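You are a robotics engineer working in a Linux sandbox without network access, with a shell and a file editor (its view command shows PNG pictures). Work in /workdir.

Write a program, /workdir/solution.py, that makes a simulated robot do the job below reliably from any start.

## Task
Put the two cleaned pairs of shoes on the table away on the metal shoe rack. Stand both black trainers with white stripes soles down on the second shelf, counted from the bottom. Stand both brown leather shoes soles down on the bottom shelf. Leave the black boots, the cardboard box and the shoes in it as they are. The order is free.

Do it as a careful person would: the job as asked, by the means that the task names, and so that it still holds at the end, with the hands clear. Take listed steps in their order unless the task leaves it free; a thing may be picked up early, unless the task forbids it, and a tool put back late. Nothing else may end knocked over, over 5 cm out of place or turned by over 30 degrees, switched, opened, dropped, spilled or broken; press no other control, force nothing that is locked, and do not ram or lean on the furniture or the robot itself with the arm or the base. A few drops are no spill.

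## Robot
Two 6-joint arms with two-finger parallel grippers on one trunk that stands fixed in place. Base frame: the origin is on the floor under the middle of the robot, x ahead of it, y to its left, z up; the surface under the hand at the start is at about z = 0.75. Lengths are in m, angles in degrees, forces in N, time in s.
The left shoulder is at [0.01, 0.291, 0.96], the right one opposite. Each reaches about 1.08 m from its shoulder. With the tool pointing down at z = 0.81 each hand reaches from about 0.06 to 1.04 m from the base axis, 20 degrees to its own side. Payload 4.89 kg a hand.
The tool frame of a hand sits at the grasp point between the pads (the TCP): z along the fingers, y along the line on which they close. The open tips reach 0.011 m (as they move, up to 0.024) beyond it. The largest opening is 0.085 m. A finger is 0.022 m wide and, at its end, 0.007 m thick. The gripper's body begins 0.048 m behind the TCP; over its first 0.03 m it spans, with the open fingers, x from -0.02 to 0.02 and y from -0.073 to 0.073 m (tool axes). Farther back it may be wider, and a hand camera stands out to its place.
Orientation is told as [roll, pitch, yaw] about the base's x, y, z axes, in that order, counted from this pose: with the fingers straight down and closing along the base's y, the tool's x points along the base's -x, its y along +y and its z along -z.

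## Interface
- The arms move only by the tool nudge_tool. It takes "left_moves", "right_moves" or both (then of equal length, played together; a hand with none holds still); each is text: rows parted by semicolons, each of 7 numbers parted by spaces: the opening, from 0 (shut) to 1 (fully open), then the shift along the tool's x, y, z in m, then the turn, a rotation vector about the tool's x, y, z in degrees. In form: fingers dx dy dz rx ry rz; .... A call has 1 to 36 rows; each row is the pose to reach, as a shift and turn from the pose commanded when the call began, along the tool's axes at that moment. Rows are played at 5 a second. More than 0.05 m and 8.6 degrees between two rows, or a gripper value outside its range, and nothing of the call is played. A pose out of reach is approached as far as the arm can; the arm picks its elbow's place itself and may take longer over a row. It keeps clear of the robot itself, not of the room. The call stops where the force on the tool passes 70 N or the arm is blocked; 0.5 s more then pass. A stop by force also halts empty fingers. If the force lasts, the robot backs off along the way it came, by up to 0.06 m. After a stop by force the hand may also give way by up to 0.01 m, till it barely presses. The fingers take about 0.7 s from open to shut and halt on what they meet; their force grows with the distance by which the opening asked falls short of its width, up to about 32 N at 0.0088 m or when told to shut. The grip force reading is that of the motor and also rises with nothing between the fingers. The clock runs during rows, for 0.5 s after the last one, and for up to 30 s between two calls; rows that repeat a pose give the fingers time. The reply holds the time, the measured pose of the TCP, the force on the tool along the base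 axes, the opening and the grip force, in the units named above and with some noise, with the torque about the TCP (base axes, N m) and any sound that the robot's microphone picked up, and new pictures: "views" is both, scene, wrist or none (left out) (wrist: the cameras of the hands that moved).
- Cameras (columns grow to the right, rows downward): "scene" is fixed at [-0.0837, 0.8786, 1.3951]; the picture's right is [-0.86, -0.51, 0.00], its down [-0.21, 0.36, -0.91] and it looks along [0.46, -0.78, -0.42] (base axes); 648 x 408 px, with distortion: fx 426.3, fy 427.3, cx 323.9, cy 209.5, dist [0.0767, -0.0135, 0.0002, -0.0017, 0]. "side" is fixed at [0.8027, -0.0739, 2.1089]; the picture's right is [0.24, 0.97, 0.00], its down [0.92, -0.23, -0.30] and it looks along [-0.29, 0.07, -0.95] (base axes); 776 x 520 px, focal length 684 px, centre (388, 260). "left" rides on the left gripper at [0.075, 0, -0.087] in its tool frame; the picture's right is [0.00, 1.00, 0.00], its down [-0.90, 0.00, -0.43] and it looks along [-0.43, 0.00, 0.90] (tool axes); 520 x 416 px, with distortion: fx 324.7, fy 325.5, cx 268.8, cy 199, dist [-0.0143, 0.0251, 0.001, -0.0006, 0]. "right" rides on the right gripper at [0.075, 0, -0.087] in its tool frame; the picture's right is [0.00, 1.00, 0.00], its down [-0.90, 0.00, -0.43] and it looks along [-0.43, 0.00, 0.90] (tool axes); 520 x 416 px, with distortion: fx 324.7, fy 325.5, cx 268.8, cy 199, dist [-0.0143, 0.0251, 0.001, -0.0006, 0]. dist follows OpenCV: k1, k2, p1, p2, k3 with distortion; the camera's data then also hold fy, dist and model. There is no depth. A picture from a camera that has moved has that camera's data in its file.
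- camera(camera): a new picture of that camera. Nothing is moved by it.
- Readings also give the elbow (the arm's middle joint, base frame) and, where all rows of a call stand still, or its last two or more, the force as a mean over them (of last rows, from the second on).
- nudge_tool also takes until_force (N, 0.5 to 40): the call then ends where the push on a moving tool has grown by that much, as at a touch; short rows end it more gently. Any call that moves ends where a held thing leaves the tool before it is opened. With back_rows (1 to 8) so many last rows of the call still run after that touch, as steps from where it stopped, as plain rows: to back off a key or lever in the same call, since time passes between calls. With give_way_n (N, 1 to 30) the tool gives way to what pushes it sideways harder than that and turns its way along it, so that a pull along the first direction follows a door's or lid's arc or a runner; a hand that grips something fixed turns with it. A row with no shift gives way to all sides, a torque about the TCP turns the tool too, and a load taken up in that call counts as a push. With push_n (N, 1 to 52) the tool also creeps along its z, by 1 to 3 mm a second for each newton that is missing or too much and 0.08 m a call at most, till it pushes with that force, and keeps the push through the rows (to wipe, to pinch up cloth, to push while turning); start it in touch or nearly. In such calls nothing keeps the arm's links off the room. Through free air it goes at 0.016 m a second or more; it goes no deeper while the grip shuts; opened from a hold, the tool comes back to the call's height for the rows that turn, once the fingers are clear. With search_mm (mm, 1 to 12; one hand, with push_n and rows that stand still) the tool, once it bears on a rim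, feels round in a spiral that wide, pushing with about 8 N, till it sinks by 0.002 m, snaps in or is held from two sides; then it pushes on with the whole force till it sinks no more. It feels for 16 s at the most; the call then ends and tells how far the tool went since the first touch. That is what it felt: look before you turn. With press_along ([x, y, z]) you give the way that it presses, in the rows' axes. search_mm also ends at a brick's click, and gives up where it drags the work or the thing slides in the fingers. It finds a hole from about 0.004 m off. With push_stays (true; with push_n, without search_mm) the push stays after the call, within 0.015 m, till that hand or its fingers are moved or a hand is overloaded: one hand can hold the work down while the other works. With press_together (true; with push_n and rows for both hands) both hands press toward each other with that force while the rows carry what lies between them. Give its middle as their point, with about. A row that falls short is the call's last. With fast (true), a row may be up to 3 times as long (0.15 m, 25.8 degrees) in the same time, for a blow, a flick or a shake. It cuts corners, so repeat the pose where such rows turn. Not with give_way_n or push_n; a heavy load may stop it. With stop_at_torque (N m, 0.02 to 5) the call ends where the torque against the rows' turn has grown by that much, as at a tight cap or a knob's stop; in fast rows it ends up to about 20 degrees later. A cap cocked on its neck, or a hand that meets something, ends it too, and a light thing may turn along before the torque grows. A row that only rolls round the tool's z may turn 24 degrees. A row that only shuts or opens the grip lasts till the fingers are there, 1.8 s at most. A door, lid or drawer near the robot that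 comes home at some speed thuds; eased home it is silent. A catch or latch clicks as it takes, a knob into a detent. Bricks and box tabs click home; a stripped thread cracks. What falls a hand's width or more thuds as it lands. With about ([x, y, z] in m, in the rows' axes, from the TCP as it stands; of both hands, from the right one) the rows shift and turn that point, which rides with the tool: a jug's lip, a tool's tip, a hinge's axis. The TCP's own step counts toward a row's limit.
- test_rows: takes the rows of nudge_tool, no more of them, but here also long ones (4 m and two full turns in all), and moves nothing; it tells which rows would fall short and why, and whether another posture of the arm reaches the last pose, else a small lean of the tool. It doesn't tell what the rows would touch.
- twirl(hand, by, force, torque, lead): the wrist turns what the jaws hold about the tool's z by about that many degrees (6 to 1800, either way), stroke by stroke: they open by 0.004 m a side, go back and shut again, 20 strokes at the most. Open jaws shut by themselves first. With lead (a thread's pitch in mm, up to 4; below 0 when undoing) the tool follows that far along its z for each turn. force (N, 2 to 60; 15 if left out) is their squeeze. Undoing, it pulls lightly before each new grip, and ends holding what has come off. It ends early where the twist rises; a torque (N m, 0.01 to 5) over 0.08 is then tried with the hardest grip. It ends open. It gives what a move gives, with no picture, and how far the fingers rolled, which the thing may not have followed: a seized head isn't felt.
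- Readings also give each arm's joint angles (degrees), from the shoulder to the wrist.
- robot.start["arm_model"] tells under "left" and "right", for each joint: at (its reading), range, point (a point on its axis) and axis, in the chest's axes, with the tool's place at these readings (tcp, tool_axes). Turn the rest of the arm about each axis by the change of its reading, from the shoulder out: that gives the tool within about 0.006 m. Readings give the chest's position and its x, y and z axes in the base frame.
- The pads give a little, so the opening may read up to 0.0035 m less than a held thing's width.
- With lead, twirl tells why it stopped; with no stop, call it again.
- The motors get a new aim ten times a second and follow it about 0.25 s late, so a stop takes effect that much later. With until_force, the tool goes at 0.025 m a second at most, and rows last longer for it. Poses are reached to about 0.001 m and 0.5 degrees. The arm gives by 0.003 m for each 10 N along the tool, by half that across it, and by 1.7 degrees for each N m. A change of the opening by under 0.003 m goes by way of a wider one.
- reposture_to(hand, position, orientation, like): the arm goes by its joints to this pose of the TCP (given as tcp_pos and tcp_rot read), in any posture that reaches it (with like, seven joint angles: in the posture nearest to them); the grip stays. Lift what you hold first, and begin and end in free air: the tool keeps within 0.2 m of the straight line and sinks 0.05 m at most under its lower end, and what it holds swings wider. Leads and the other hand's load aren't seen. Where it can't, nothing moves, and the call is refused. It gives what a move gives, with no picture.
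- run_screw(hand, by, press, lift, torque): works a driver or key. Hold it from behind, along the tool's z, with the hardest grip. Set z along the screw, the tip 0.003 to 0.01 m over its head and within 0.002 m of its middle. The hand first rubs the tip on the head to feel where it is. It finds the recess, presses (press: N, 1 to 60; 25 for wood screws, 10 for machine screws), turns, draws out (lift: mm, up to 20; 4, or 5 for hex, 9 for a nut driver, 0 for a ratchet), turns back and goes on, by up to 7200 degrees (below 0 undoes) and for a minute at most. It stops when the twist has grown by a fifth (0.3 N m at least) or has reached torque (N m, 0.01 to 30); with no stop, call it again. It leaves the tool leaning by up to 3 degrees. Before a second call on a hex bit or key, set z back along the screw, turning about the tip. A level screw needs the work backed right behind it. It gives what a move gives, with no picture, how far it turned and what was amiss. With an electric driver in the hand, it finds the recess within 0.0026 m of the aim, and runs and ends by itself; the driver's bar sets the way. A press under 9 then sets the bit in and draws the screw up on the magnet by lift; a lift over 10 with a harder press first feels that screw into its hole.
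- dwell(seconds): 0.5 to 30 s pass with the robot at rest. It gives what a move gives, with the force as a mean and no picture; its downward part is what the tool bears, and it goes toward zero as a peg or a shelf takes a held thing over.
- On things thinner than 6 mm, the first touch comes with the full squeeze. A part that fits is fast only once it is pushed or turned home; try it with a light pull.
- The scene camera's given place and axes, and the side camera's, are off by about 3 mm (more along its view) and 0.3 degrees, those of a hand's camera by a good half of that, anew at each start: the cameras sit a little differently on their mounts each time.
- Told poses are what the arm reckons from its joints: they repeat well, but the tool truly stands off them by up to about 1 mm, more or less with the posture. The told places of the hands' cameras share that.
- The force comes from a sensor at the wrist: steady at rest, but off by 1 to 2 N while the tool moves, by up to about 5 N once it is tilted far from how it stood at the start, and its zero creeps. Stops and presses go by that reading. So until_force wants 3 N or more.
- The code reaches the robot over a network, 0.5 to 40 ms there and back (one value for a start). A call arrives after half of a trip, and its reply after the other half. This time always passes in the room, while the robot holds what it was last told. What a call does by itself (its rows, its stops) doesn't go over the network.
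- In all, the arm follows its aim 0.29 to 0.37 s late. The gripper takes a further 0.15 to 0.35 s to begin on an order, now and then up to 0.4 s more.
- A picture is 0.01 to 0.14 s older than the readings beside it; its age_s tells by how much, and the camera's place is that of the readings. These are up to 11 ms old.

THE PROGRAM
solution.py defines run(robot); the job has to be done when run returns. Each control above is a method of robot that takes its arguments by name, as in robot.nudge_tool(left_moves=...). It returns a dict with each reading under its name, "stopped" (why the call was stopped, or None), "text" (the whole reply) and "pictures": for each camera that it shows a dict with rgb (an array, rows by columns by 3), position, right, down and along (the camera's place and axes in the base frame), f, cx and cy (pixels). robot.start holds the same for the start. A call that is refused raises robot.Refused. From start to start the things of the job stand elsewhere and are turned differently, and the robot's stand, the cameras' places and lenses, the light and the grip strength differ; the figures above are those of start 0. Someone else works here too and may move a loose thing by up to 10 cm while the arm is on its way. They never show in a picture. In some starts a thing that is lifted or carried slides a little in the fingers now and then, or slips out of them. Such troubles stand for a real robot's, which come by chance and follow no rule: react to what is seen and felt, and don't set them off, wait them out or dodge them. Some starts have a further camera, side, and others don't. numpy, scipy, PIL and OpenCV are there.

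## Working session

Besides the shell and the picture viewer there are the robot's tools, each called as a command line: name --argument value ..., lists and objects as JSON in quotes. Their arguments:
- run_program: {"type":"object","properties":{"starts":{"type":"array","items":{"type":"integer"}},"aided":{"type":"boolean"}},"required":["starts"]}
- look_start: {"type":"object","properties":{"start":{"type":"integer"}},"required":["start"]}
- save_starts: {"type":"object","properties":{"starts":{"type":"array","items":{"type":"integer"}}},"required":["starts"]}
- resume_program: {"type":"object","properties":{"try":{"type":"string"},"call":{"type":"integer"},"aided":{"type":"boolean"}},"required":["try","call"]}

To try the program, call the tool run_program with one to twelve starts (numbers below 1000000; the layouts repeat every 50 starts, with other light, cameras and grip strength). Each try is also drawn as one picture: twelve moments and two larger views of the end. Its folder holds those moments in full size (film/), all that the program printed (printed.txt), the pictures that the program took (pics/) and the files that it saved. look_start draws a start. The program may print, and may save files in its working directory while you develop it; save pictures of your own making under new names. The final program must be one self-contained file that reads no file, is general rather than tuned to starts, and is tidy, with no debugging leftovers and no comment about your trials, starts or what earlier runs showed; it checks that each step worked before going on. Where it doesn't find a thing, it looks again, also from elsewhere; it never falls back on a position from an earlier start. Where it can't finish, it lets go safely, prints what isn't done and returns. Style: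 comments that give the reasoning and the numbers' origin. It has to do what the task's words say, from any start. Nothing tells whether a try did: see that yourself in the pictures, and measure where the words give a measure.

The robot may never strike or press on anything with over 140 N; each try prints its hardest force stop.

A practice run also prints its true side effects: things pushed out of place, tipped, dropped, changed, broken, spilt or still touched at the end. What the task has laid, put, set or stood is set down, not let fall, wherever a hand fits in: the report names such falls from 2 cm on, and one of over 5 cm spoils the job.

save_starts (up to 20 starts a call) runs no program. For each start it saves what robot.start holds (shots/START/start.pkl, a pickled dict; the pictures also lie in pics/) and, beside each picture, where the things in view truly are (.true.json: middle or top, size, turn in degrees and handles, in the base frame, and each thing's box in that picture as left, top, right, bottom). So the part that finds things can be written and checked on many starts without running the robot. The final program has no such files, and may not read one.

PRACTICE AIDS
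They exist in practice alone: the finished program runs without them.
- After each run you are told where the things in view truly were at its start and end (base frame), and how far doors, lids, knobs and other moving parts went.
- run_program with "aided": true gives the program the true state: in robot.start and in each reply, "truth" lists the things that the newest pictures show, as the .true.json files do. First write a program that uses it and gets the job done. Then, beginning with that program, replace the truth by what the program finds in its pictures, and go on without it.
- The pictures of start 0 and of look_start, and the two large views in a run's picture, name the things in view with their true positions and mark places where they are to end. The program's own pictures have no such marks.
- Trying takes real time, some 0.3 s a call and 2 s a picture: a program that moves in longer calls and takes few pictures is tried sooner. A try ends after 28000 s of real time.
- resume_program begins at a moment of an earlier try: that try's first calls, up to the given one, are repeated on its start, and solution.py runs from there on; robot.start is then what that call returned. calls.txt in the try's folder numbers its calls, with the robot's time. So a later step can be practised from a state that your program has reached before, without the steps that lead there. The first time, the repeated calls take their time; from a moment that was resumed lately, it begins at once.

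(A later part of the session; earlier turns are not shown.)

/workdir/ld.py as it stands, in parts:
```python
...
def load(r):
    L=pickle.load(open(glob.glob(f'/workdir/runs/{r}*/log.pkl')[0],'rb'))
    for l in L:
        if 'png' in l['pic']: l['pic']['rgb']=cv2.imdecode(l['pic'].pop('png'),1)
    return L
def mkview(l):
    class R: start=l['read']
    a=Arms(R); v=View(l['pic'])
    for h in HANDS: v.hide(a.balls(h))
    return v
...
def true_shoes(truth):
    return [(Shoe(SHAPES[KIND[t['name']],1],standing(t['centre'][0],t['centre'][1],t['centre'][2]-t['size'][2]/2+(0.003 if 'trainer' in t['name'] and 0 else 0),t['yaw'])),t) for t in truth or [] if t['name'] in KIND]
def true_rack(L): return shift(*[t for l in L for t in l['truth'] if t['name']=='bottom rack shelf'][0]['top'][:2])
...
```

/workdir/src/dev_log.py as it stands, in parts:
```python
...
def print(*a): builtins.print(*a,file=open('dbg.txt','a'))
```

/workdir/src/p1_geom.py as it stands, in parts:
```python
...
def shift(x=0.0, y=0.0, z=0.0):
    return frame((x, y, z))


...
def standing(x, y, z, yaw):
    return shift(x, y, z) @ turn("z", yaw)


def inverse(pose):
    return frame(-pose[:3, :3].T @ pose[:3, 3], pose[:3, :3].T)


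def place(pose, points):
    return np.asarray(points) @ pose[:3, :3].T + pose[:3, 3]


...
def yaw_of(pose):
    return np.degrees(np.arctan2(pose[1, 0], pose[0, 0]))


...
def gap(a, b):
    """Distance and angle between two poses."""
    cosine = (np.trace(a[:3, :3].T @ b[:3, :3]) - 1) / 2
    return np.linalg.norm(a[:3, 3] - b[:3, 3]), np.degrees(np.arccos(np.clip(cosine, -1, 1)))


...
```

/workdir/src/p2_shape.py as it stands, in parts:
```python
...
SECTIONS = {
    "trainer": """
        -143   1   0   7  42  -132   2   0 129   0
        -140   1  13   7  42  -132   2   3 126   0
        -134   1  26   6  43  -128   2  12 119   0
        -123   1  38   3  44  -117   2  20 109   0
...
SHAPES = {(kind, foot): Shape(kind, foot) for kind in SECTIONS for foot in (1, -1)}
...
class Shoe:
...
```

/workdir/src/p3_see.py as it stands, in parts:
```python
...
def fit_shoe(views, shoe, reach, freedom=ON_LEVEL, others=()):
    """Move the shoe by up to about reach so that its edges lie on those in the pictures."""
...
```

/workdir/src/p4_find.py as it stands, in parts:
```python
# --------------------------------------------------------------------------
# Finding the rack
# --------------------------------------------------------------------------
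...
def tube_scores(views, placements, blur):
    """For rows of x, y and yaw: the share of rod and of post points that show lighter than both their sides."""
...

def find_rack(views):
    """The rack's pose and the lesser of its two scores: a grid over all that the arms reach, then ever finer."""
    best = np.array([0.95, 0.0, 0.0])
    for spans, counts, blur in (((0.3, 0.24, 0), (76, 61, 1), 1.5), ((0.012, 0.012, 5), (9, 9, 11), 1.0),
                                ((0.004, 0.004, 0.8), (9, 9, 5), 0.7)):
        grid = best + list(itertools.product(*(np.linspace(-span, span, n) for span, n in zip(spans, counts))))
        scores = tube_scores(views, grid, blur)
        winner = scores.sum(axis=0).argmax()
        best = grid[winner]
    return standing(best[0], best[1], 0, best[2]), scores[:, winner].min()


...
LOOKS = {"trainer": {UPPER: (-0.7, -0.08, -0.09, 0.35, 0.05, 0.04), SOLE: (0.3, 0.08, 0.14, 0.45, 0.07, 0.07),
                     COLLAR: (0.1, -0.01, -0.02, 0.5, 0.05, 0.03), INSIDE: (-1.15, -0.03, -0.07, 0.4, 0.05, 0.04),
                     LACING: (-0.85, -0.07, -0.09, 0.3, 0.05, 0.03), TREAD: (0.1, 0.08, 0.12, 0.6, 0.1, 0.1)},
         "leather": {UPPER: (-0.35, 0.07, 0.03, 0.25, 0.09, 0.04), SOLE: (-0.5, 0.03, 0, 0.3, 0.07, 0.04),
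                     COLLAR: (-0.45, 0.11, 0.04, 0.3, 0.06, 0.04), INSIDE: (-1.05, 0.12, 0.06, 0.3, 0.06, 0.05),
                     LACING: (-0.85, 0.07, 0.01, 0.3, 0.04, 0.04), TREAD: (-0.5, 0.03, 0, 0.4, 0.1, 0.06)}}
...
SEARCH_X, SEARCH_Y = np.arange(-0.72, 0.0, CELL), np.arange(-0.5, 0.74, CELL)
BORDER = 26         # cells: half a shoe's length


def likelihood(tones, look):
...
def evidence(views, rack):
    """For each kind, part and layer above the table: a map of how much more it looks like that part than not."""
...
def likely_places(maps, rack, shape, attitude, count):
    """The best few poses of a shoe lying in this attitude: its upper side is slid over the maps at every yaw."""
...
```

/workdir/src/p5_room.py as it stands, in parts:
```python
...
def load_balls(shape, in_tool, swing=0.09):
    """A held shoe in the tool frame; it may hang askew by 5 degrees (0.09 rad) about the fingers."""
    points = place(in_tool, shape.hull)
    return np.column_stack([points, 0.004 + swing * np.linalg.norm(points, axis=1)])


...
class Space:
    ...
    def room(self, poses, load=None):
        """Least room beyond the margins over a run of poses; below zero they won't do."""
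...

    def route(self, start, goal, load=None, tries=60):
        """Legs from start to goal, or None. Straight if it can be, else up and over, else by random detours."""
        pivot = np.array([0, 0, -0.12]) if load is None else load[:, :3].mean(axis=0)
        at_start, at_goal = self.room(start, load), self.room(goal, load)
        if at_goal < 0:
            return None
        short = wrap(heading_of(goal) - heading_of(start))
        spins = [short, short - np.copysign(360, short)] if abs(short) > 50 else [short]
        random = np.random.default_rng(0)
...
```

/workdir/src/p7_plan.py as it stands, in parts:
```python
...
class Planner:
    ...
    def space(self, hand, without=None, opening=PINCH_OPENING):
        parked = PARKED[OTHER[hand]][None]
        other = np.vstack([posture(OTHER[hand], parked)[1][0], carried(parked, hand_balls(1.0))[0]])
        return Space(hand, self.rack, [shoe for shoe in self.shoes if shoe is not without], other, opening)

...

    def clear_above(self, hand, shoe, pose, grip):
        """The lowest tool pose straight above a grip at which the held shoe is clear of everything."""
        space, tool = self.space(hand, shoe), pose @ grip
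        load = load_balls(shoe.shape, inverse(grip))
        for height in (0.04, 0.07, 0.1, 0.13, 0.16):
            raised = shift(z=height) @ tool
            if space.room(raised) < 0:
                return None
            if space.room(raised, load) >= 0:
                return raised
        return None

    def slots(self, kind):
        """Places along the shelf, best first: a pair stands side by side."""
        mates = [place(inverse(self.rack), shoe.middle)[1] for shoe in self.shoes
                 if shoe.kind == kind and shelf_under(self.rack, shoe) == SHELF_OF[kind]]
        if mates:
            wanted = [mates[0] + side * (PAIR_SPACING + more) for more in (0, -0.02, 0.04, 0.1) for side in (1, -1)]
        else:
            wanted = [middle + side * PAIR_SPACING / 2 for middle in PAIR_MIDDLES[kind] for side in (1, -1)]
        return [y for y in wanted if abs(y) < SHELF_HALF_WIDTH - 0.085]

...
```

run_program --starts '[8,9,10,11,12,13,14,15,16,17,18,19]' --aided true

```text
start 8: the program ran to its end; ended at 19 s after 13 calls; force stops 0; side effects: none; picture: runs/010_start8/film.png
truly, at the start (base frame, m): black trainer middle [0.773, 0.135, 0.811], turned -76.0 degrees; second rack shelf top [0.998, -0.027, 1.046], turned -90.0 degrees; black trainer middle [0.537, 0.257, 0.811], turned 156.0 degrees; leather shoe middle [0.54, -0.016, 0.792], turned -64.0 degrees; bottom rack shelf top [0.998, -0.027, 0.871], turned -90.0 degrees; leather shoe middle [0.695, -0.252, 0.792], turned 0.0 degrees
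truly, at the end (base frame, m): black trainer middle [0.773, 0.135, 0.811], turned -76.0 degrees; second rack shelf top [0.998, -0.027, 1.046], turned -90.0 degrees; black trainer middle [0.537, 0.257, 0.811], turned 156.0 degrees; leather shoe middle [0.54, -0.016, 0.792], turned -64.0 degrees; bottom rack shelf top [0.998, -0.027, 0.871], turned -90.0 degrees; leather shoe middle [0.695, -0.252, 0.792], turned 0.0 degrees; black boot middle [0.995, -0.274, 1.296], turned -2.0 degrees; black boot middle [0.995, -0.163, 1.296], turned 3.0 degrees; shoe rack middle [0.996, -0.031, 1.148], turned -90.0 degrees; right box flap middle [0.944, 0.346, 0.955], turned to 0.1 degrees (shut -255.0, open 0.0); cream charging lead middle [0.895, -0.202, 0.85]
truly, parts that move: front box flap turns from -245 (shut) to 0 (open) degrees: 0.1 at the start, 0.1 to 0.1 on the way, 0.1 at the end; right box flap turns from -255 (shut) to 0 (open) degrees: 0.1 at the start, 0.1 to 0.1 on the way, 0.1 at the end

start 9: the program ran to its end; ended at 19 s after 13 calls; force stops 0; side effects: none; picture: runs/010_start9/film.png
truly, at the start (base frame, m): black trainer middle [0.677, 0.15, 0.811], turned 84.0 degrees; second rack shelf top [0.948, -0.027, 1.046], turned -90.0 degrees; black trainer middle [0.455, 0.1, 0.811], turned 72.0 degrees; leather shoe middle [0.49, -0.151, 0.792], turned 0.0 degrees; bottom rack shelf top [0.948, -0.027, 0.871], turned -90.0 degrees; leather shoe middle [0.645, -0.252, 0.792], turned 0.0 degrees
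truly, at the end (base frame, m): black trainer middle [0.677, 0.15, 0.811], turned 84.0 degrees; second rack shelf top [0.948, -0.027, 1.046], turned -90.0 degrees; black trainer middle [0.455, 0.1, 0.811], turned 72.0 degrees; leather shoe middle [0.49, -0.151, 0.792], turned 0.0 degrees; bottom rack shelf top [0.948, -0.027, 0.871], turned -90.0 degrees; leather shoe middle [0.645, -0.252, 0.792], turned 0.0 degrees; black boot middle [0.945, -0.274, 1.296], turned -2.0 degrees; black boot middle [0.945, -0.163, 1.296], turned 3.0 degrees; shoe rack middle [0.945, -0.031, 1.148], turned -90.0 degrees; right box flap middle [0.894, 0.345, 0.955], turned to 0.1 degrees (shut -255.0, open 0.0); cream charging lead middle [0.845, -0.202, 0.85]
truly, parts that move: front box flap turns from -245 (shut) to 0 (open) degrees: 0.1 at the start, 0.1 to 0.1 on the way, 0.1 at the end; right box flap turns from -255 (shut) to 0 (open) degrees: 0.1 at the start, 0.1 to 0.1 on the way, 0.1 at the end

start 10: the program ran to its end; ended at 19 s after 13 calls; force stops 0; side effects: none; picture: runs/010_start10/film.png
truly, at the start (base frame, m): black trainer middle [0.723, 0.085, 0.811], turned -76.0 degrees; second rack shelf top [0.948, -0.077, 1.046], turned -90.0 degrees; black trainer middle [0.537, 0.043, 0.811], turned 98.0 degrees; leather shoe middle [0.49, -0.201, 0.792], turned 0.0 degrees; bottom rack shelf top [0.948, -0.077, 0.871], turned -90.0 degrees; leather shoe middle [0.645, -0.302, 0.792], turned 0.0 degrees
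truly, at the end (base frame, m): black trainer middle [0.723, 0.085, 0.811], turned -76.0 degrees; second rack shelf top [0.948, -0.077, 1.046], turned -90.0 degrees; black trainer middle [0.537, 0.043, 0.811], turned 98.0 degrees; leather shoe middle [0.49, -0.201, 0.792], turned 0.0 degrees; bottom rack shelf top [0.948, -0.077, 0.871], turned -90.0 degrees; leather shoe middle [0.645, -0.302, 0.792], turned 0.0 degrees; black boot middle [0.945, -0.324, 1.296], turned -2.0 degrees; black boot middle [0.945, -0.213, 1.296], turned 3.0 degrees; shoe rack middle [0.945, -0.081, 1.148], turned -90.0 degrees; right box flap middle [0.894, 0.295, 0.955], turned to 0.1 degrees (shut -255.0, open 0.0); cream charging lead middle [0.845, -0.252, 0.85]; white charger middle [0.87, -0.66, 1.16], turned 180.0 degrees
truly, parts that move: front box flap turns from -245 (shut) to 0 (open) degrees: 0.1 at the start, 0.1 to 0.1 on the way, 0.1 at the end; right box flap turns from -255 (shut) to 0 (open) degrees: 0.1 at the start, 0.1 to 0.1 on the way, 0.1 at the end

start 11: the program ran to its end; ended at 18 s after 13 calls; force stops 0; side effects: none; picture: runs/010_start11/film.png
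truly, at the start (base frame, m): black trainer middle [0.773, 0.135, 0.811], turned -76.0 degrees; second rack shelf top [0.998, -0.027, 1.046], turned -90.0 degrees; black trainer middle [0.535, 0.229, 0.811], turned 0.0 degrees; leather shoe middle [0.542, -0.014, 0.792], turned -71.0 degrees; bottom rack shelf top [0.998, -0.027, 0.871], turned -90.0 degrees; leather shoe middle [0.695, -0.252, 0.792], turned 0.0 degrees
truly, at the end (base frame, m): black trainer middle [0.773, 0.135, 0.811], turned -76.0 degrees; second rack shelf top [0.998, -0.027, 1.046], turned -90.0 degrees; black trainer middle [0.535, 0.229, 0.811], turned 0.0 degrees; leather shoe middle [0.542, -0.014, 0.792], turned -71.0 degrees; bottom rack shelf top [0.998, -0.027, 0.871], turned -90.0 degrees; leather shoe middle [0.695, -0.252, 0.792], turned 0.0 degrees; black boot middle [0.995, -0.274, 1.296], turned -2.0 degrees; black boot middle [0.995, -0.163, 1.296], turned 3.0 degrees; shoe rack middle [0.996, -0.031, 1.148], turned -90.0 degrees; right box flap middle [0.944, 0.346, 0.955], turned to 0.1 degrees (shut -255.0, open 0.0); cream charging lead middle [0.895, -0.202, 0.85]; white charger middle [0.92, -0.61, 1.16], turned -180.0 degrees
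truly, parts that move: front box flap turns from -245 (shut) to 0 (open) degrees: 0.1 at the start, 0.1 to 0.1 on the way, 0.1 at the end; right box flap turns from -255 (shut) to 0 (open) degrees: 0.1 at the start, 0.1 to 0.1 on the way, 0.1 at the end

start 12: the program ran to its end; ended at 19 s after 13 calls; force stops 0; side effects: none; picture: runs/010_start12/film.png
truly, at the start (base frame, m): black trainer middle [0.823, 0.085, 0.811], turned -76.0 degrees; second rack shelf top [1.048, -0.077, 1.046], turned -90.0 degrees; black trainer middle [0.59, 0.246, 0.811], turned -157.0 degrees; leather shoe middle [0.655, -0.17, 0.792], turned -7.0 degrees; bottom rack shelf top [1.048, -0.077, 0.871], turned -90.0 degrees; leather shoe middle [0.745, -0.302, 0.792], turned 0.0 degrees
truly, at the end (base frame, m): black trainer middle [0.823, 0.085, 0.811], turned -76.0 degrees; second rack shelf top [1.048, -0.077, 1.046], turned -90.0 degrees; black trainer middle [0.59, 0.246, 0.811], turned -157.0 degrees; leather shoe middle [0.655, -0.17, 0.792], turned -7.0 degrees; bottom rack shelf top [1.048, -0.077, 0.871], turned -90.0 degrees; leather shoe middle [0.745, -0.302, 0.792], turned 0.0 degrees; black boot middle [1.045, -0.324, 1.296], turned -2.0 degrees; black boot middle [1.045, -0.213, 1.296], turned 3.0 degrees; cream charging lead middle [0.945, -0.252, 0.85]; shoe rack middle [1.046, -0.081, 1.148], turned -90.0 degrees; right box flap middle [0.994, 0.296, 0.955], turned to 0.1 degrees (shut -255.0, open 0.0); white charger middle [0.97, -0.66, 1.16], turned -180.0 degrees
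truly, parts that move: front box flap turns from -245 (shut) to 0 (open) degrees: 0.1 at the start, 0.1 to 0.1 on the way, 0.1 at the end; right box flap turns from -255 (shut) to 0 (open) degrees: 0.1 at the start, 0.1 to 0.1 on the way, 0.1 at the end

start 13: the program ran to its end; ended at 19 s after 13 calls; force stops 0; side effects: none; picture: runs/010_start13/film.png
truly, at the start (base frame, m): black trainer middle [0.723, 0.135, 0.811], turned -76.0 degrees; second rack shelf top [0.948, -0.027, 1.046], turned -90.0 degrees; black trainer middle [0.489, 0.187, 0.811], turned -36.0 degrees; leather shoe middle [0.49, -0.151, 0.792], turned 0.0 degrees; bottom rack shelf top [0.948, -0.027, 0.871], turned -90.0 degrees; leather shoe middle [0.645, -0.252, 0.792], turned 0.0 degrees
truly, at the end (base frame, m): black trainer middle [0.723, 0.135, 0.811], turned -76.0 degrees; second rack shelf top [0.948, -0.027, 1.046], turned -90.0 degrees; black trainer middle [0.489, 0.187, 0.811], turned -36.0 degrees; leather shoe middle [0.49, -0.151, 0.792], turned 0.0 degrees; bottom rack shelf top [0.948, -0.027, 0.871], turned -90.0 degrees; leather shoe middle [0.645, -0.252, 0.792], turned 0.0 degrees; black boot middle [0.945, -0.274, 1.296], turned -2.0 degrees; black boot middle [0.945, -0.163, 1.296], turned 3.0 degrees; shoe rack middle [0.946, -0.031, 1.148], turned -90.0 degrees; right box flap middle [0.894, 0.346, 0.955], turned to 0.1 degrees (shut -255.0, open 0.0); cream charging lead middle [0.845, -0.202, 0.85]; white charger middle [0.87, -0.61, 1.16], turned -180.0 degrees
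truly, parts that move: front box flap turns from -245 (shut) to 0 (open) degrees: 0.1 at the start, 0.1 to 0.1 on the way, 0.1 at the end; right box flap turns from -255 (shut) to 0 (open) degrees: 0.1 at the start, 0.1 to 0.1 on the way, 0.1 at the end

start 14: the program ran to its end; ended at 20 s after 13 calls; force stops 0; side effects: none; picture: runs/010_start14/film.png
truly, at the start (base frame, m): black trainer middle [0.747, 0.099, 0.811], turned -89.0 degrees; second rack shelf top [0.998, -0.027, 1.046], turned -90.0 degrees; black trainer middle [0.553, 0.299, 0.811], turned 71.0 degrees; leather shoe middle [0.566, -0.133, 0.792], turned 177.0 degrees; bottom rack shelf top [0.998, -0.027, 0.871], turned -90.0 degrees; leather shoe middle [0.695, -0.252, 0.792], turned 0.0 degrees
truly, at the end (base frame, m): black trainer middle [0.747, 0.099, 0.811], turned -89.0 degrees; second rack shelf top [0.998, -0.027, 1.046], turned -90.0 degrees; black trainer middle [0.553, 0.299, 0.811], turned 71.0 degrees; leather shoe middle [0.566, -0.133, 0.792], turned 177.0 degrees; bottom rack shelf top [0.998, -0.027, 0.871], turned -90.0 degrees; leather shoe middle [0.695, -0.252, 0.792], turned 0.0 degrees; black boot middle [0.995, -0.274, 1.296], turned -2.0 degrees; black boot middle [0.995, -0.163, 1.296], turned 3.0 degrees; shoe rack middle [0.995, -0.031, 1.148], turned -90.0 degrees; right box flap middle [0.944, 0.345, 0.955], turned to 0.1 degrees (shut -255.0, open 0.0); cream charging lead middle [0.895, -0.202, 0.85]; white charger middle [0.92, -0.61, 1.16], turned 180.0 degrees
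truly, parts that move: front box flap turns from -245 (shut) to 0 (open) degrees: 0.1 at the start, 0.1 to 0.1 on the way, 0.1 at the end; right box flap turns from -255 (shut) to 0 (open) degrees: 0.1 at the start, 0.1 to 0.1 on the way, 0.1 at the end

start 15: the program ran to its end; ended at 19 s after 13 calls; force stops 0; side effects: none; picture: runs/010_start15/film.png
truly, at the start (base frame, m): black trainer middle [0.773, 0.135, 0.811], turned -76.0 degrees; second rack shelf top [0.998, -0.027, 1.046], turned -90.0 degrees; black trainer middle [0.533, 0.326, 0.811], turned -137.0 degrees; leather shoe middle [0.562, -0.022, 0.792], turned -86.0 degrees; bottom rack shelf top [0.998, -0.027, 0.871], turned -90.0 degrees; leather shoe middle [0.695, -0.252, 0.792], turned 0.0 degrees
truly, at the end (base frame, m): black trainer middle [0.773, 0.135, 0.811], turned -76.0 degrees; second rack shelf top [0.998, -0.027, 1.046], turned -90.0 degrees; black trainer middle [0.533, 0.326, 0.811], turned -137.0 degrees; leather shoe middle [0.562, -0.022, 0.792], turned -86.0 degrees; bottom rack shelf top [0.998, -0.027, 0.871], turned -90.0 degrees; leather shoe middle [0.695, -0.252, 0.792], turned 0.0 degrees; black boot middle [0.995, -0.274, 1.296], turned -2.0 degrees; black boot middle [0.995, -0.163, 1.296], turned 3.0 degrees; shoe rack middle [0.995, -0.031, 1.148], turned -90.0 degrees; right box flap middle [0.944, 0.345, 0.955], turned to 0.1 degrees (shut -255.0, open 0.0); cream charging lead middle [0.895, -0.202, 0.85]; white charger middle [0.92, -0.61, 1.16], turned 180.0 degrees
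truly, parts that move: front box flap turns from -245 (shut) to 0 (open) degrees: 0.1 at the start, 0.1 to 0.1 on the way, 0.1 at the end; right box flap turns from -255 (shut) to 0 (open) degrees: 0.1 at the start, 0.1 to 0.1 on the way, 0.1 at the end

start 16: the program ran to its end; ended at 18 s after 13 calls; force stops 0; side effects: none; picture: runs/010_start16/film.png
truly, at the start (base frame, m): black trainer middle [0.773, 0.085, 0.811], turned -76.0 degrees; second rack shelf top [0.998, -0.077, 1.046], turned -90.0 degrees; black trainer middle [0.485, 0.283, 0.811], turned 86.0 degrees; leather shoe middle [0.597, -0.147, 0.792], turned 4.0 degrees; bottom rack shelf top [0.998, -0.077, 0.871], turned -90.0 degrees; leather shoe middle [0.695, -0.302, 0.792], turned 0.0 degrees
truly, at the end (base frame, m): black trainer middle [0.773, 0.085, 0.811], turned -76.0 degrees; second rack shelf top [0.998, -0.077, 1.046], turned -90.0 degrees; black trainer middle [0.485, 0.283, 0.811], turned 86.0 degrees; leather shoe middle [0.597, -0.147, 0.792], turned 4.0 degrees; bottom rack shelf top [0.998, -0.077, 0.871], turned -90.0 degrees; leather shoe middle [0.695, -0.302, 0.792], turned 0.0 degrees; black boot middle [0.995, -0.324, 1.296], turned -2.0 degrees; black boot middle [0.995, -0.213, 1.296], turned 3.0 degrees; shoe rack middle [0.996, -0.081, 1.148], turned -90.0 degrees; cream charging lead middle [0.895, -0.252, 0.85]; right box flap middle [0.944, 0.296, 0.955], turned to 0.1 degrees (shut -255.0, open 0.0); white charger middle [0.92, -0.66, 1.16], turned -180.0 degrees
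truly, parts that move: front box flap turns from -245 (shut) to 0 (open) degrees: 0.1 at the start, 0.1 to 0.1 on the way, 0.1 at the end; right box flap turns from -255 (shut) to 0 (open) degrees: 0.1 at the start, 0.1 to 0.1 on the way, 0.1 at the end

start 17: the program ran to its end; ended at 19 s after 13 calls; force stops 0; side effects: none; picture: runs/010_start17/film.png
truly, at the start (base frame, m): black trainer middle [0.623, 0.085, 0.811], turned -76.0 degrees; second rack shelf top [0.848, -0.077, 1.046], turned -90.0 degrees; black trainer middle [0.379, 0.336, 0.811], turned -2.0 degrees; leather shoe middle [0.342, -0.226, 0.792], turned 88.0 degrees; bottom rack shelf top [0.848, -0.077, 0.871], turned -90.0 degrees; leather shoe middle [0.545, -0.302, 0.792], turned 0.0 degrees; black boot middle [0.845, -0.213, 1.296], turned 3.0 degrees; black boot middle [0.845, -0.324, 1.296], turned -2.0 degrees; shoe rack middle [0.845, -0.081, 1.148], turned -90.0 degrees
truly, at the end (base frame, m): black trainer middle [0.623, 0.085, 0.811], turned -76.0 degrees; second rack shelf top [0.848, -0.077, 1.046], turned -90.0 degrees; black trainer middle [0.379, 0.336, 0.811], turned -2.0 degrees; leather shoe middle [0.342, -0.226, 0.792], turned 88.0 degrees; bottom rack shelf top [0.848, -0.077, 0.871], turned -90.0 degrees; leather shoe middle [0.545, -0.302, 0.792], turned 0.0 degrees; black boot middle [0.845, -0.324, 1.296], turned -2.0 degrees; black boot middle [0.845, -0.213, 1.296], turned 3.0 degrees; shoe rack middle [0.845, -0.081, 1.148], turned -90.0 degrees; right box flap middle [0.794, 0.295, 0.955], turned to 0.1 degrees (shut -255.0, open 0.0); cream charging lead middle [0.745, -0.252, 0.85]
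truly, parts that move: front box flap turns from -245 (shut) to 0 (open) degrees: 0.1 at the start, 0.1 to 0.1 on the way, 0.1 at the end; right box flap turns from -255 (shut) to 0 (open) degrees: 0.1 at the start, 0.1 to 0.1 on the way, 0.1 at the end

start 18: the program ran to its end; ended at 18 s after 13 calls; force stops 0; side effects: none; picture: runs/010_start18/film.png
truly, at the start (base frame, m): black trainer middle [0.773, 0.135, 0.811], turned -76.0 degrees; second rack shelf top [0.998, -0.027, 1.046], turned -90.0 degrees; black trainer middle [0.54, 0.048, 0.811], turned 162.0 degrees; leather shoe middle [0.478, -0.201, 0.792], turned 89.0 degrees; bottom rack shelf top [0.998, -0.027, 0.871], turned -90.0 degrees; leather shoe middle [0.695, -0.252, 0.792], turned 0.0 degrees
truly, at the end (base frame, m): black trainer middle [0.773, 0.135, 0.811], turned -76.0 degrees; second rack shelf top [0.998, -0.027, 1.046], turned -90.0 degrees; black trainer middle [0.54, 0.048, 0.811], turned 162.0 degrees; leather shoe middle [0.478, -0.201, 0.792], turned 89.0 degrees; bottom rack shelf top [0.998, -0.027, 0.871], turned -90.0 degrees; leather shoe middle [0.695, -0.252, 0.792], turned 0.0 degrees; black boot middle [0.995, -0.274, 1.296], turned -2.0 degrees; black boot middle [0.995, -0.163, 1.296], turned 3.0 degrees; shoe rack middle [0.995, -0.031, 1.148], turned -90.0 degrees; right box flap middle [0.944, 0.345, 0.955], turned to 0.1 degrees (shut -255.0, open 0.0); cream charging lead middle [0.895, -0.202, 0.85]; white charger middle [0.92, -0.61, 1.16], turned 180.0 degrees
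truly, parts that move: front box flap turns from -245 (shut) to 0 (open) degrees: 0.1 at the start, 0.1 to 0.1 on the way, 0.1 at the end; right box flap turns from -255 (shut) to 0 (open) degrees: 0.1 at the start, 0.1 to 0.1 on the way, 0.1 at the end

start 19: the program ran to its end; ended at 19 s after 13 calls; force stops 0; side effects: none; picture: runs/010_start19/film.png
truly, at the start (base frame, m): black trainer middle [0.723, 0.135, 0.811], turned -76.0 degrees; second rack shelf top [0.948, -0.027, 1.046], turned -90.0 degrees; black trainer middle [0.461, 0.215, 0.811], turned 115.0 degrees; leather shoe middle [0.49, -0.151, 0.792], turned 0.0 degrees; bottom rack shelf top [0.948, -0.027, 0.871], turned -90.0 degrees; leather shoe middle [0.64, -0.321, 0.792], turned -22.0 degrees
truly, at the end (base frame, m): black trainer middle [0.723, 0.135, 0.811], turned -76.0 degrees; second rack shelf top [0.948, -0.027, 1.046], turned -90.0 degrees; black trainer middle [0.461, 0.215, 0.811], turned 115.0 degrees; leather shoe middle [0.49, -0.151, 0.792], turned 0.0 degrees; bottom rack shelf top [0.948, -0.027, 0.871], turned -90.0 degrees; leather shoe middle [0.64, -0.321, 0.792], turned -22.0 degrees; black boot middle [0.945, -0.274, 1.296], turned -2.0 degrees; black boot middle [0.945, -0.163, 1.296], turned 3.0 degrees; shoe rack middle [0.945, -0.031, 1.148], turned -90.0 degrees; right box flap middle [0.894, 0.345, 0.955], turned to 0.1 degrees (shut -255.0, open 0.0); cream charging lead middle [0.845, -0.202, 0.85]
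truly, parts that move: front box flap turns from -245 (shut) to 0 (open) degrees: 0.1 at the start, 0.1 to 0.1 on the way, 0.1 at the end; right box flap turns from -255 (shut) to 0 (open) degrees: 0.1 at the start, 0.1 to 0.1 on the way, 0.1 at the end
```

```bash
cd /workdir && cat runs/010_start*/dbg.txt | paste - - && cat > t.py <<'E'
from ld import *
import sys,time
for i in range(8+int(sys.argv[1]),20,2):
    L=load(f'010_start{i}'); R=true_rack(L); t0=time.time()
    rv=[mkview(l) for l in L if l['tag']=='rack']; tv=[mkview(l) for l in L if l['tag']=='table']
    rack,sc=find_rack(rv); r2,sc2=find_rack(rv+tv)
    T=list({tuple(t['centre']):s for l in L for s,t in true_shoes(l['truth'])}.values())
    out=f'{i} rack {((rack-R)[:2,3]*1000).round()} {yaw_of(rack):.1f} {sc:.2f} / {((r2-R)[:2,3]*1000).round()} {yaw_of(r2):.1f} {sc2:.2f} |'
    maps=evidence(tv,r2)
    for kind in LOOKS:
        out+='\n   '+kind[0]
        for score,pose in likely_places(maps[kind],r2,SHAPES[kind,1],np.eye(4),6):
            f=max((fit_shoe(tv,Shoe(SHAPES[kind,foot],pose),0.02) for foot in(1,-1)),key=lambda s:s.match)
            c=min((s for s in T if s.kind==kind),key=lambda s:np.linalg.norm((s.pose-f.pose)[:2,3])); d=np.linalg.norm((c.pose-f.pose)[:2,3]); a=gap(c.pose,f.pose)[1]
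            out+=f' {score:.2f}/{f.match:.2f}'+(f'[{d*1000:.0f},{a:.0f},{f.shape.foot}]' if d<.02 and a<20 else '')
    print(out,f'{time.time()-t0:.0f}s',flush=True)
E
(python3 t.py 0 > p0.txt & python3 t.py 1 > p1.txt; wait; cat p0.txt p1.txt)
```

```text
[ 0.954 -0.074] 0.40000000000000013 0.27584898149645004	4 18.7
[ 1.008 -0.027] 0.0 0.22410882549521363	4 18.3
[ 1.056 -0.074] -0.4 0.21275908946990968	4 18.8
[ 0.954 -0.029] 0.0 0.21087167263031006	4 18.9
[ 1.001 -0.027] 0.0 0.27160348892211916	4 19.5
[ 1.002 -0.029] -0.4 0.21036706147370515	4 19.2
[ 1.006 -0.076] -0.4 0.2713008253541711	4 18.1
[ 0.853 -0.076] -0.4 0.2696483169776806	4 19.1
[ 1.002 -0.024] 0.40000000000000013 0.1894936442375183	4 18.4
[ 0.946 -0.026] -0.4 0.22712411635961288	4 19.4
[ 0.993 -0.025] -0.4 0.23296658992767333	4 18.7
[ 0.948 -0.023] 0.0 0.2434365719179564	4 19.2
8 rack [-5.  2.] -0.4 0.23 / [-4.  1.] -0.4 0.28 |
   t 1.12/0.60[4,1,-1] 0.99/0.66[2,1,1] 0.75/0.35 0.59/0.30 0.56/0.40 0.47/0.37
   l 1.00/0.56[5,0,1] 0.96/0.57[3,0,-1] 0.44/0.30 0.35/0.31 0.12/0.24 -0.02/0.08 14s
10 rack [6. 3.] 0.4 0.28 / [4. 2.] 0.0 0.30 |
   t 1.15/0.70[2,0,1] 1.14/0.67[2,1,-1] 0.78/0.39 0.48/0.32 0.26/0.21 0.24/0.23
   l 0.99/0.57[2,1,1] 0.98/0.64[1,1,-1] 0.75/0.25 0.46/0.35 0.38/0.38 0.02/0.30 14s
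12 rack [8. 3.] -0.4 0.21 / [1. 2.] 0.0 0.34 |
   t 1.14/0.63[1,0,-1] 0.99/0.64[1,0,1] 0.72/0.36 0.66/0.30 0.04/0.12 0.03/0.12
   l 1.00/0.57[1,0,1] 0.89/0.63[2,0,-1] 0.62/0.23 0.58/0.23 0.27/0.33 -0.01/0.31 12s
14 rack [3. 0.] 0.0 0.27 / [1. 0.] 0.0 0.34 |
   t 1.10/0.64[2,1,-1] 0.82/0.69[3,1,1] 0.71/0.34 0.30/0.33 0.02/0.10 0.02/0.13
   l 0.98/0.63[2,0,-1] 0.82/0.24 0.82/0.63[2,0,1] 0.66/0.24 0.45/0.20 0.30/0.34 12s
16 rack [8. 1.] -0.4 0.27 / [4. 1.] 0.0 0.33 |
   t 1.13/0.60[1,1,-1] 0.91/0.62[3,1,1] 0.79/0.36 0.39/0.32 0.29/0.28 0.17/0.40
   l 0.97/0.57[3,0,1] 0.86/0.60[3,0,-1] 0.43/0.25 0.38/0.33 0.29/0.32 0.28/0.22 12s
18 rack [4. 3.] 0.4 0.19 / [2. 3.] 0.0 0.24 |
   t 1.15/0.60[1,0,-1] 1.00/0.62[1,0,1] 0.73/0.34 0.47/0.29 0.38/0.25 0.37/0.33
   l 1.06/0.59[1,1,-1] 0.71/0.58[1,0,1] 0.63/0.24 0.60/0.30 0.58/0.31 0.41/0.35 13s
9 rack [0. 4.] 0.0 0.24 / [-1.  3.] 0.0 0.28 |
   t 1.13/0.58[2,0,1] 0.92/0.63[2,0,-1] 0.46/0.30 0.46/0.38 0.27/0.24 0.24/0.24
   l 1.08/0.56[2,0,1] 0.85/0.27 0.82/0.58[1,1,-1] 0.78/0.23 0.71/0.37 -0.03/0.29 14s
11 rack [10.  0.] 0.0 0.22 / [6. 0.] 0.0 0.26 |
   t 1.15/0.63[4,2,-1] 1.14/0.57[2,0,1] 0.74/0.38 0.67/0.34 0.47/0.32 0.04/0.08
   l 1.05/0.50[3,0,1] 0.99/0.58[2,0,-1] 0.41/0.33 0.40/0.28 0.28/0.29 0.08/0.23 12s
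13 rack [ 6. -2.] 0.0 0.21 / [ 2. -1.] 0.0 0.29 |
   t 1.17/0.67[2,1,-1] 1.11/0.67[2,1,1] 0.72/0.38 0.54/0.32 0.42/0.31 -0.06/0.17
   l 1.10/0.59[2,0,1] 0.93/0.63[2,1,-1] 0.76/0.25 -0.26/0.25 -0.32/0.34 -0.34/0.25 12s
15 rack [ 4. -2.] -0.4 0.21 / [ 2. -2.] 0.0 0.25 |
   t 1.10/0.62[2,1,-1] 1.02/0.65[2,0,1] 0.70/0.36 0.61/0.26 0.04/0.14 0.01/0.22
   l 1.13/0.58[4,0,1] 0.99/0.59[0,0,-1] 0.30/0.30 0.29/0.33 0.18/0.26 0.00/0.11 12s
17 rack [5. 1.] -0.4 0.27 / [3. 2.] -0.4 0.32 |
   t 1.10/0.64[1,0,-1] 1.08/0.66[1,0,1] 0.77/0.37 0.57/0.35 -0.03/0.13 -0.06/0.30
   l 0.91/0.56[1,0,-1] 0.79/0.31 0.77/0.55[1,1,1] 0.71/0.30 0.41/0.34 -0.05/0.25 13s
19 rack [-2.  1.] -0.4 0.23 / [-3.  1.] -0.4 0.28 |
   t 1.07/0.59[3,1,-1] 0.98/0.56[1,0,1] 0.74/0.36 0.52/0.30 0.30/0.23 0.09/0.23
   l 1.04/0.55[0,0,1] 0.91/0.58[3,1,-1] 0.51/0.27 0.48/0.36 0.35/0.37 0.30/0.24 12s
```

```bash
cd /workdir && cp -r src bak/src_010 && python3 - <<'E'
s=open('src/p4_find.py').read()
old=s[s.index("def find_rack(views):"):s.index("# --------------------------------------------------------------------------\n# Finding shoes on the table")]
new='''def find_rack(views, near=None):
    """The rack's pose and the lesser of its two scores: a grid over all that the arms reach, then ever finer."""
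    best = np.array([0.95, 0.0, 0.0] if near is None else [*near[:2, 3], yaw_of(near)])
    grids = [((0.3, 0.24, 0), (76, 61, 1), 1.5), ((0.012, 0.012, 5), (9, 9, 11), 1.0),
             ((0.004, 0.004, 0.8), (9, 9, 5), 0.7)]
    for spans, counts, blur in grids[near is not None:]:
        grid = best + list(itertools.product(*(np.linspace(-span, span, n) for span, n in zip(spans, counts))))
        scores = tube_scores(views, grid, blur)
        winner = scores.sum(axis=0).argmax()
        best = grid[winner]
    return standing(best[0], best[1], 0, best[2]), scores[:, winner].min()


'''
s=s.replace(old,new)
s=s.rstrip('\n')+'''


def overlap(a, b):
    """Whether two shoes would take up the same room; their middle lines can't come nearer than 6 cm."""
    line = np.outer(np.linspace(-0.09, 0.09, 10), (1, 0, 0)) + (0, 0, 0.04)
    return np.linalg.norm(place(a.pose, line)[:, None] - place(b.pose, line), axis=2).min() < 0.06


def find_shoes(views, rack, known):
    """Those of the two pairs that are on the table, besides the known ones."""
    maps = evidence(views, rack)
    guesses = []
    for kind in missing_kinds(known):
        for colour, pose in likely_places(maps[kind], rack, SHAPES[kind, 1], np.eye(4), 6):
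            fits = [fit_shoe(views, Shoe(SHAPES[kind, foot], pose), 0.02, others=known) for foot in (1, -1)]
            guesses.append((colour, max(fits, key=lambda shoe: shoe.match)))
    found = []
    for colour, shoe in sorted(guesses, key=lambda guess: -guess[0] - 3 * guess[1].match):
        taken = known + found
        if shoe.match > GOOD_MATCH and colour > 0.4 and shoe.kind in missing_kinds(taken):
            if not any(overlap(shoe, other) for other in taken):
                found.append(shoe)
    return found


def missing_kinds(shoes):
    return [kind for kind in SECTIONS if sum(shoe.kind == kind for shoe in shoes) < 2]


def find_again(views, shoe, others):
    """A shoe on a shelf, looked for where it was left and then up to 10 cm around; None if it isn't there."""
    for offsets in ([(0, 0)], list(itertools.product((-0.04, 0, 0.04), np.arange(-0.09, 0.1, 0.03)))):
        fits = [fit_shoe(views, Shoe(shoe.shape, shift(*offset) @ shoe.pose), 0.015, others=others)
                for offset in offsets]
        fits = [fit for fit in fits if fit.match > GOOD_MATCH and not any(overlap(fit, other) for other in others)]
        if fits:
            return max(fits, key=lambda fit: fit.match)
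    return None


'''
s=s.replace("BORDER = 26         # cells: half a shoe's length\n","BORDER = 26         # cells: half a shoe's length\nGOOD_MATCH = 0.45   # a shoe's outline scores 0.5 to 0.7, one laid over anything else 0.4 at most\n")
open('src/p4_find.py','w').write(s)

s=open('src/p7_plan.py').read()
old=s[s.index("    def clear_above(self"):s.index("    def slots(self")]
new='''    def clear_above(self, hand, shoe, pose, grip):
        """The lowest tool pose straight above a grip at which the held shoe is clear of everything."""
        return self.space(hand, shoe).clear_above(pose @ grip, load_balls(shoe.shape, inverse(grip)))

'''
s=s.replace(old,new)
open('src/p7_plan.py','w').write(s)
s=open('src/p5_room.py').read()
s=s.replace('''    def route(self, start''','''    def clear_above(self, tool, load):
        """The lowest pose straight above this one at which the load is clear of everything, or None."""
        for height in (0.04, 0.07, 0.1, 0.13, 0.16):
            raised = shift(z=height) @ tool
            if self.room(raised) < 0:
                return None
            if self.room(raised, load) >= 0:
                return raised
        return None

    def route(self, start''')
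open('src/p5_room.py','w').write(s)
E
cat > t.py <<'E'
from ld import *
for i in range(8,20):
    L=load(f'010_start{i}'); R=true_rack(L)
    rv=[mkview(l) for l in L if l['tag']=='rack']; tv=[mkview(l) for l in L if l['tag']=='table']
    rack,sc=find_rack(rv); out=f'{i}'
    for vs in (rv+tv,tv):
        r2,sc2=find_rack(vs,rack); out+=f'   {((r2-R)[:2,3]*1000).round()} {yaw_of(r2):.1f} {sc2:.2f}'
    print(out)
E
python3 t.py
```

```text
8   [-4.  1.] -0.4 0.28   [-3.  0.] -0.4 0.34
9   [-1.  3.] 0.0 0.28   [-1.  1.] 0.0 0.32
10   [4. 2.] 0.0 0.30   [3. 1.] -0.2 0.34
11   [6. 0.] 0.0 0.26   [ 5. -5.] 0.4 0.38
12   [1. 2.] 0.0 0.34   [2. 1.] 0.0 0.36
13   [ 2. -1.] 0.0 0.29   [ 0. -3.] 0.4 0.35
14   [1. 0.] 0.0 0.34   [-0.  0.] 0.0 0.34
15   [ 3. -2.] 0.2 0.25   [ 2. -1.] 0.2 0.29
16   [4. 1.] 0.0 0.33   [ 2. -1.] -0.4 0.35
17   [3. 2.] -0.4 0.32   [0. 0.] 0.0 0.46
18   [2. 3.] 0.0 0.24   [2. 1.] 0.0 0.34
19   [-3.  1.] -0.4 0.28   [-3.  0.] -0.4 0.33
```

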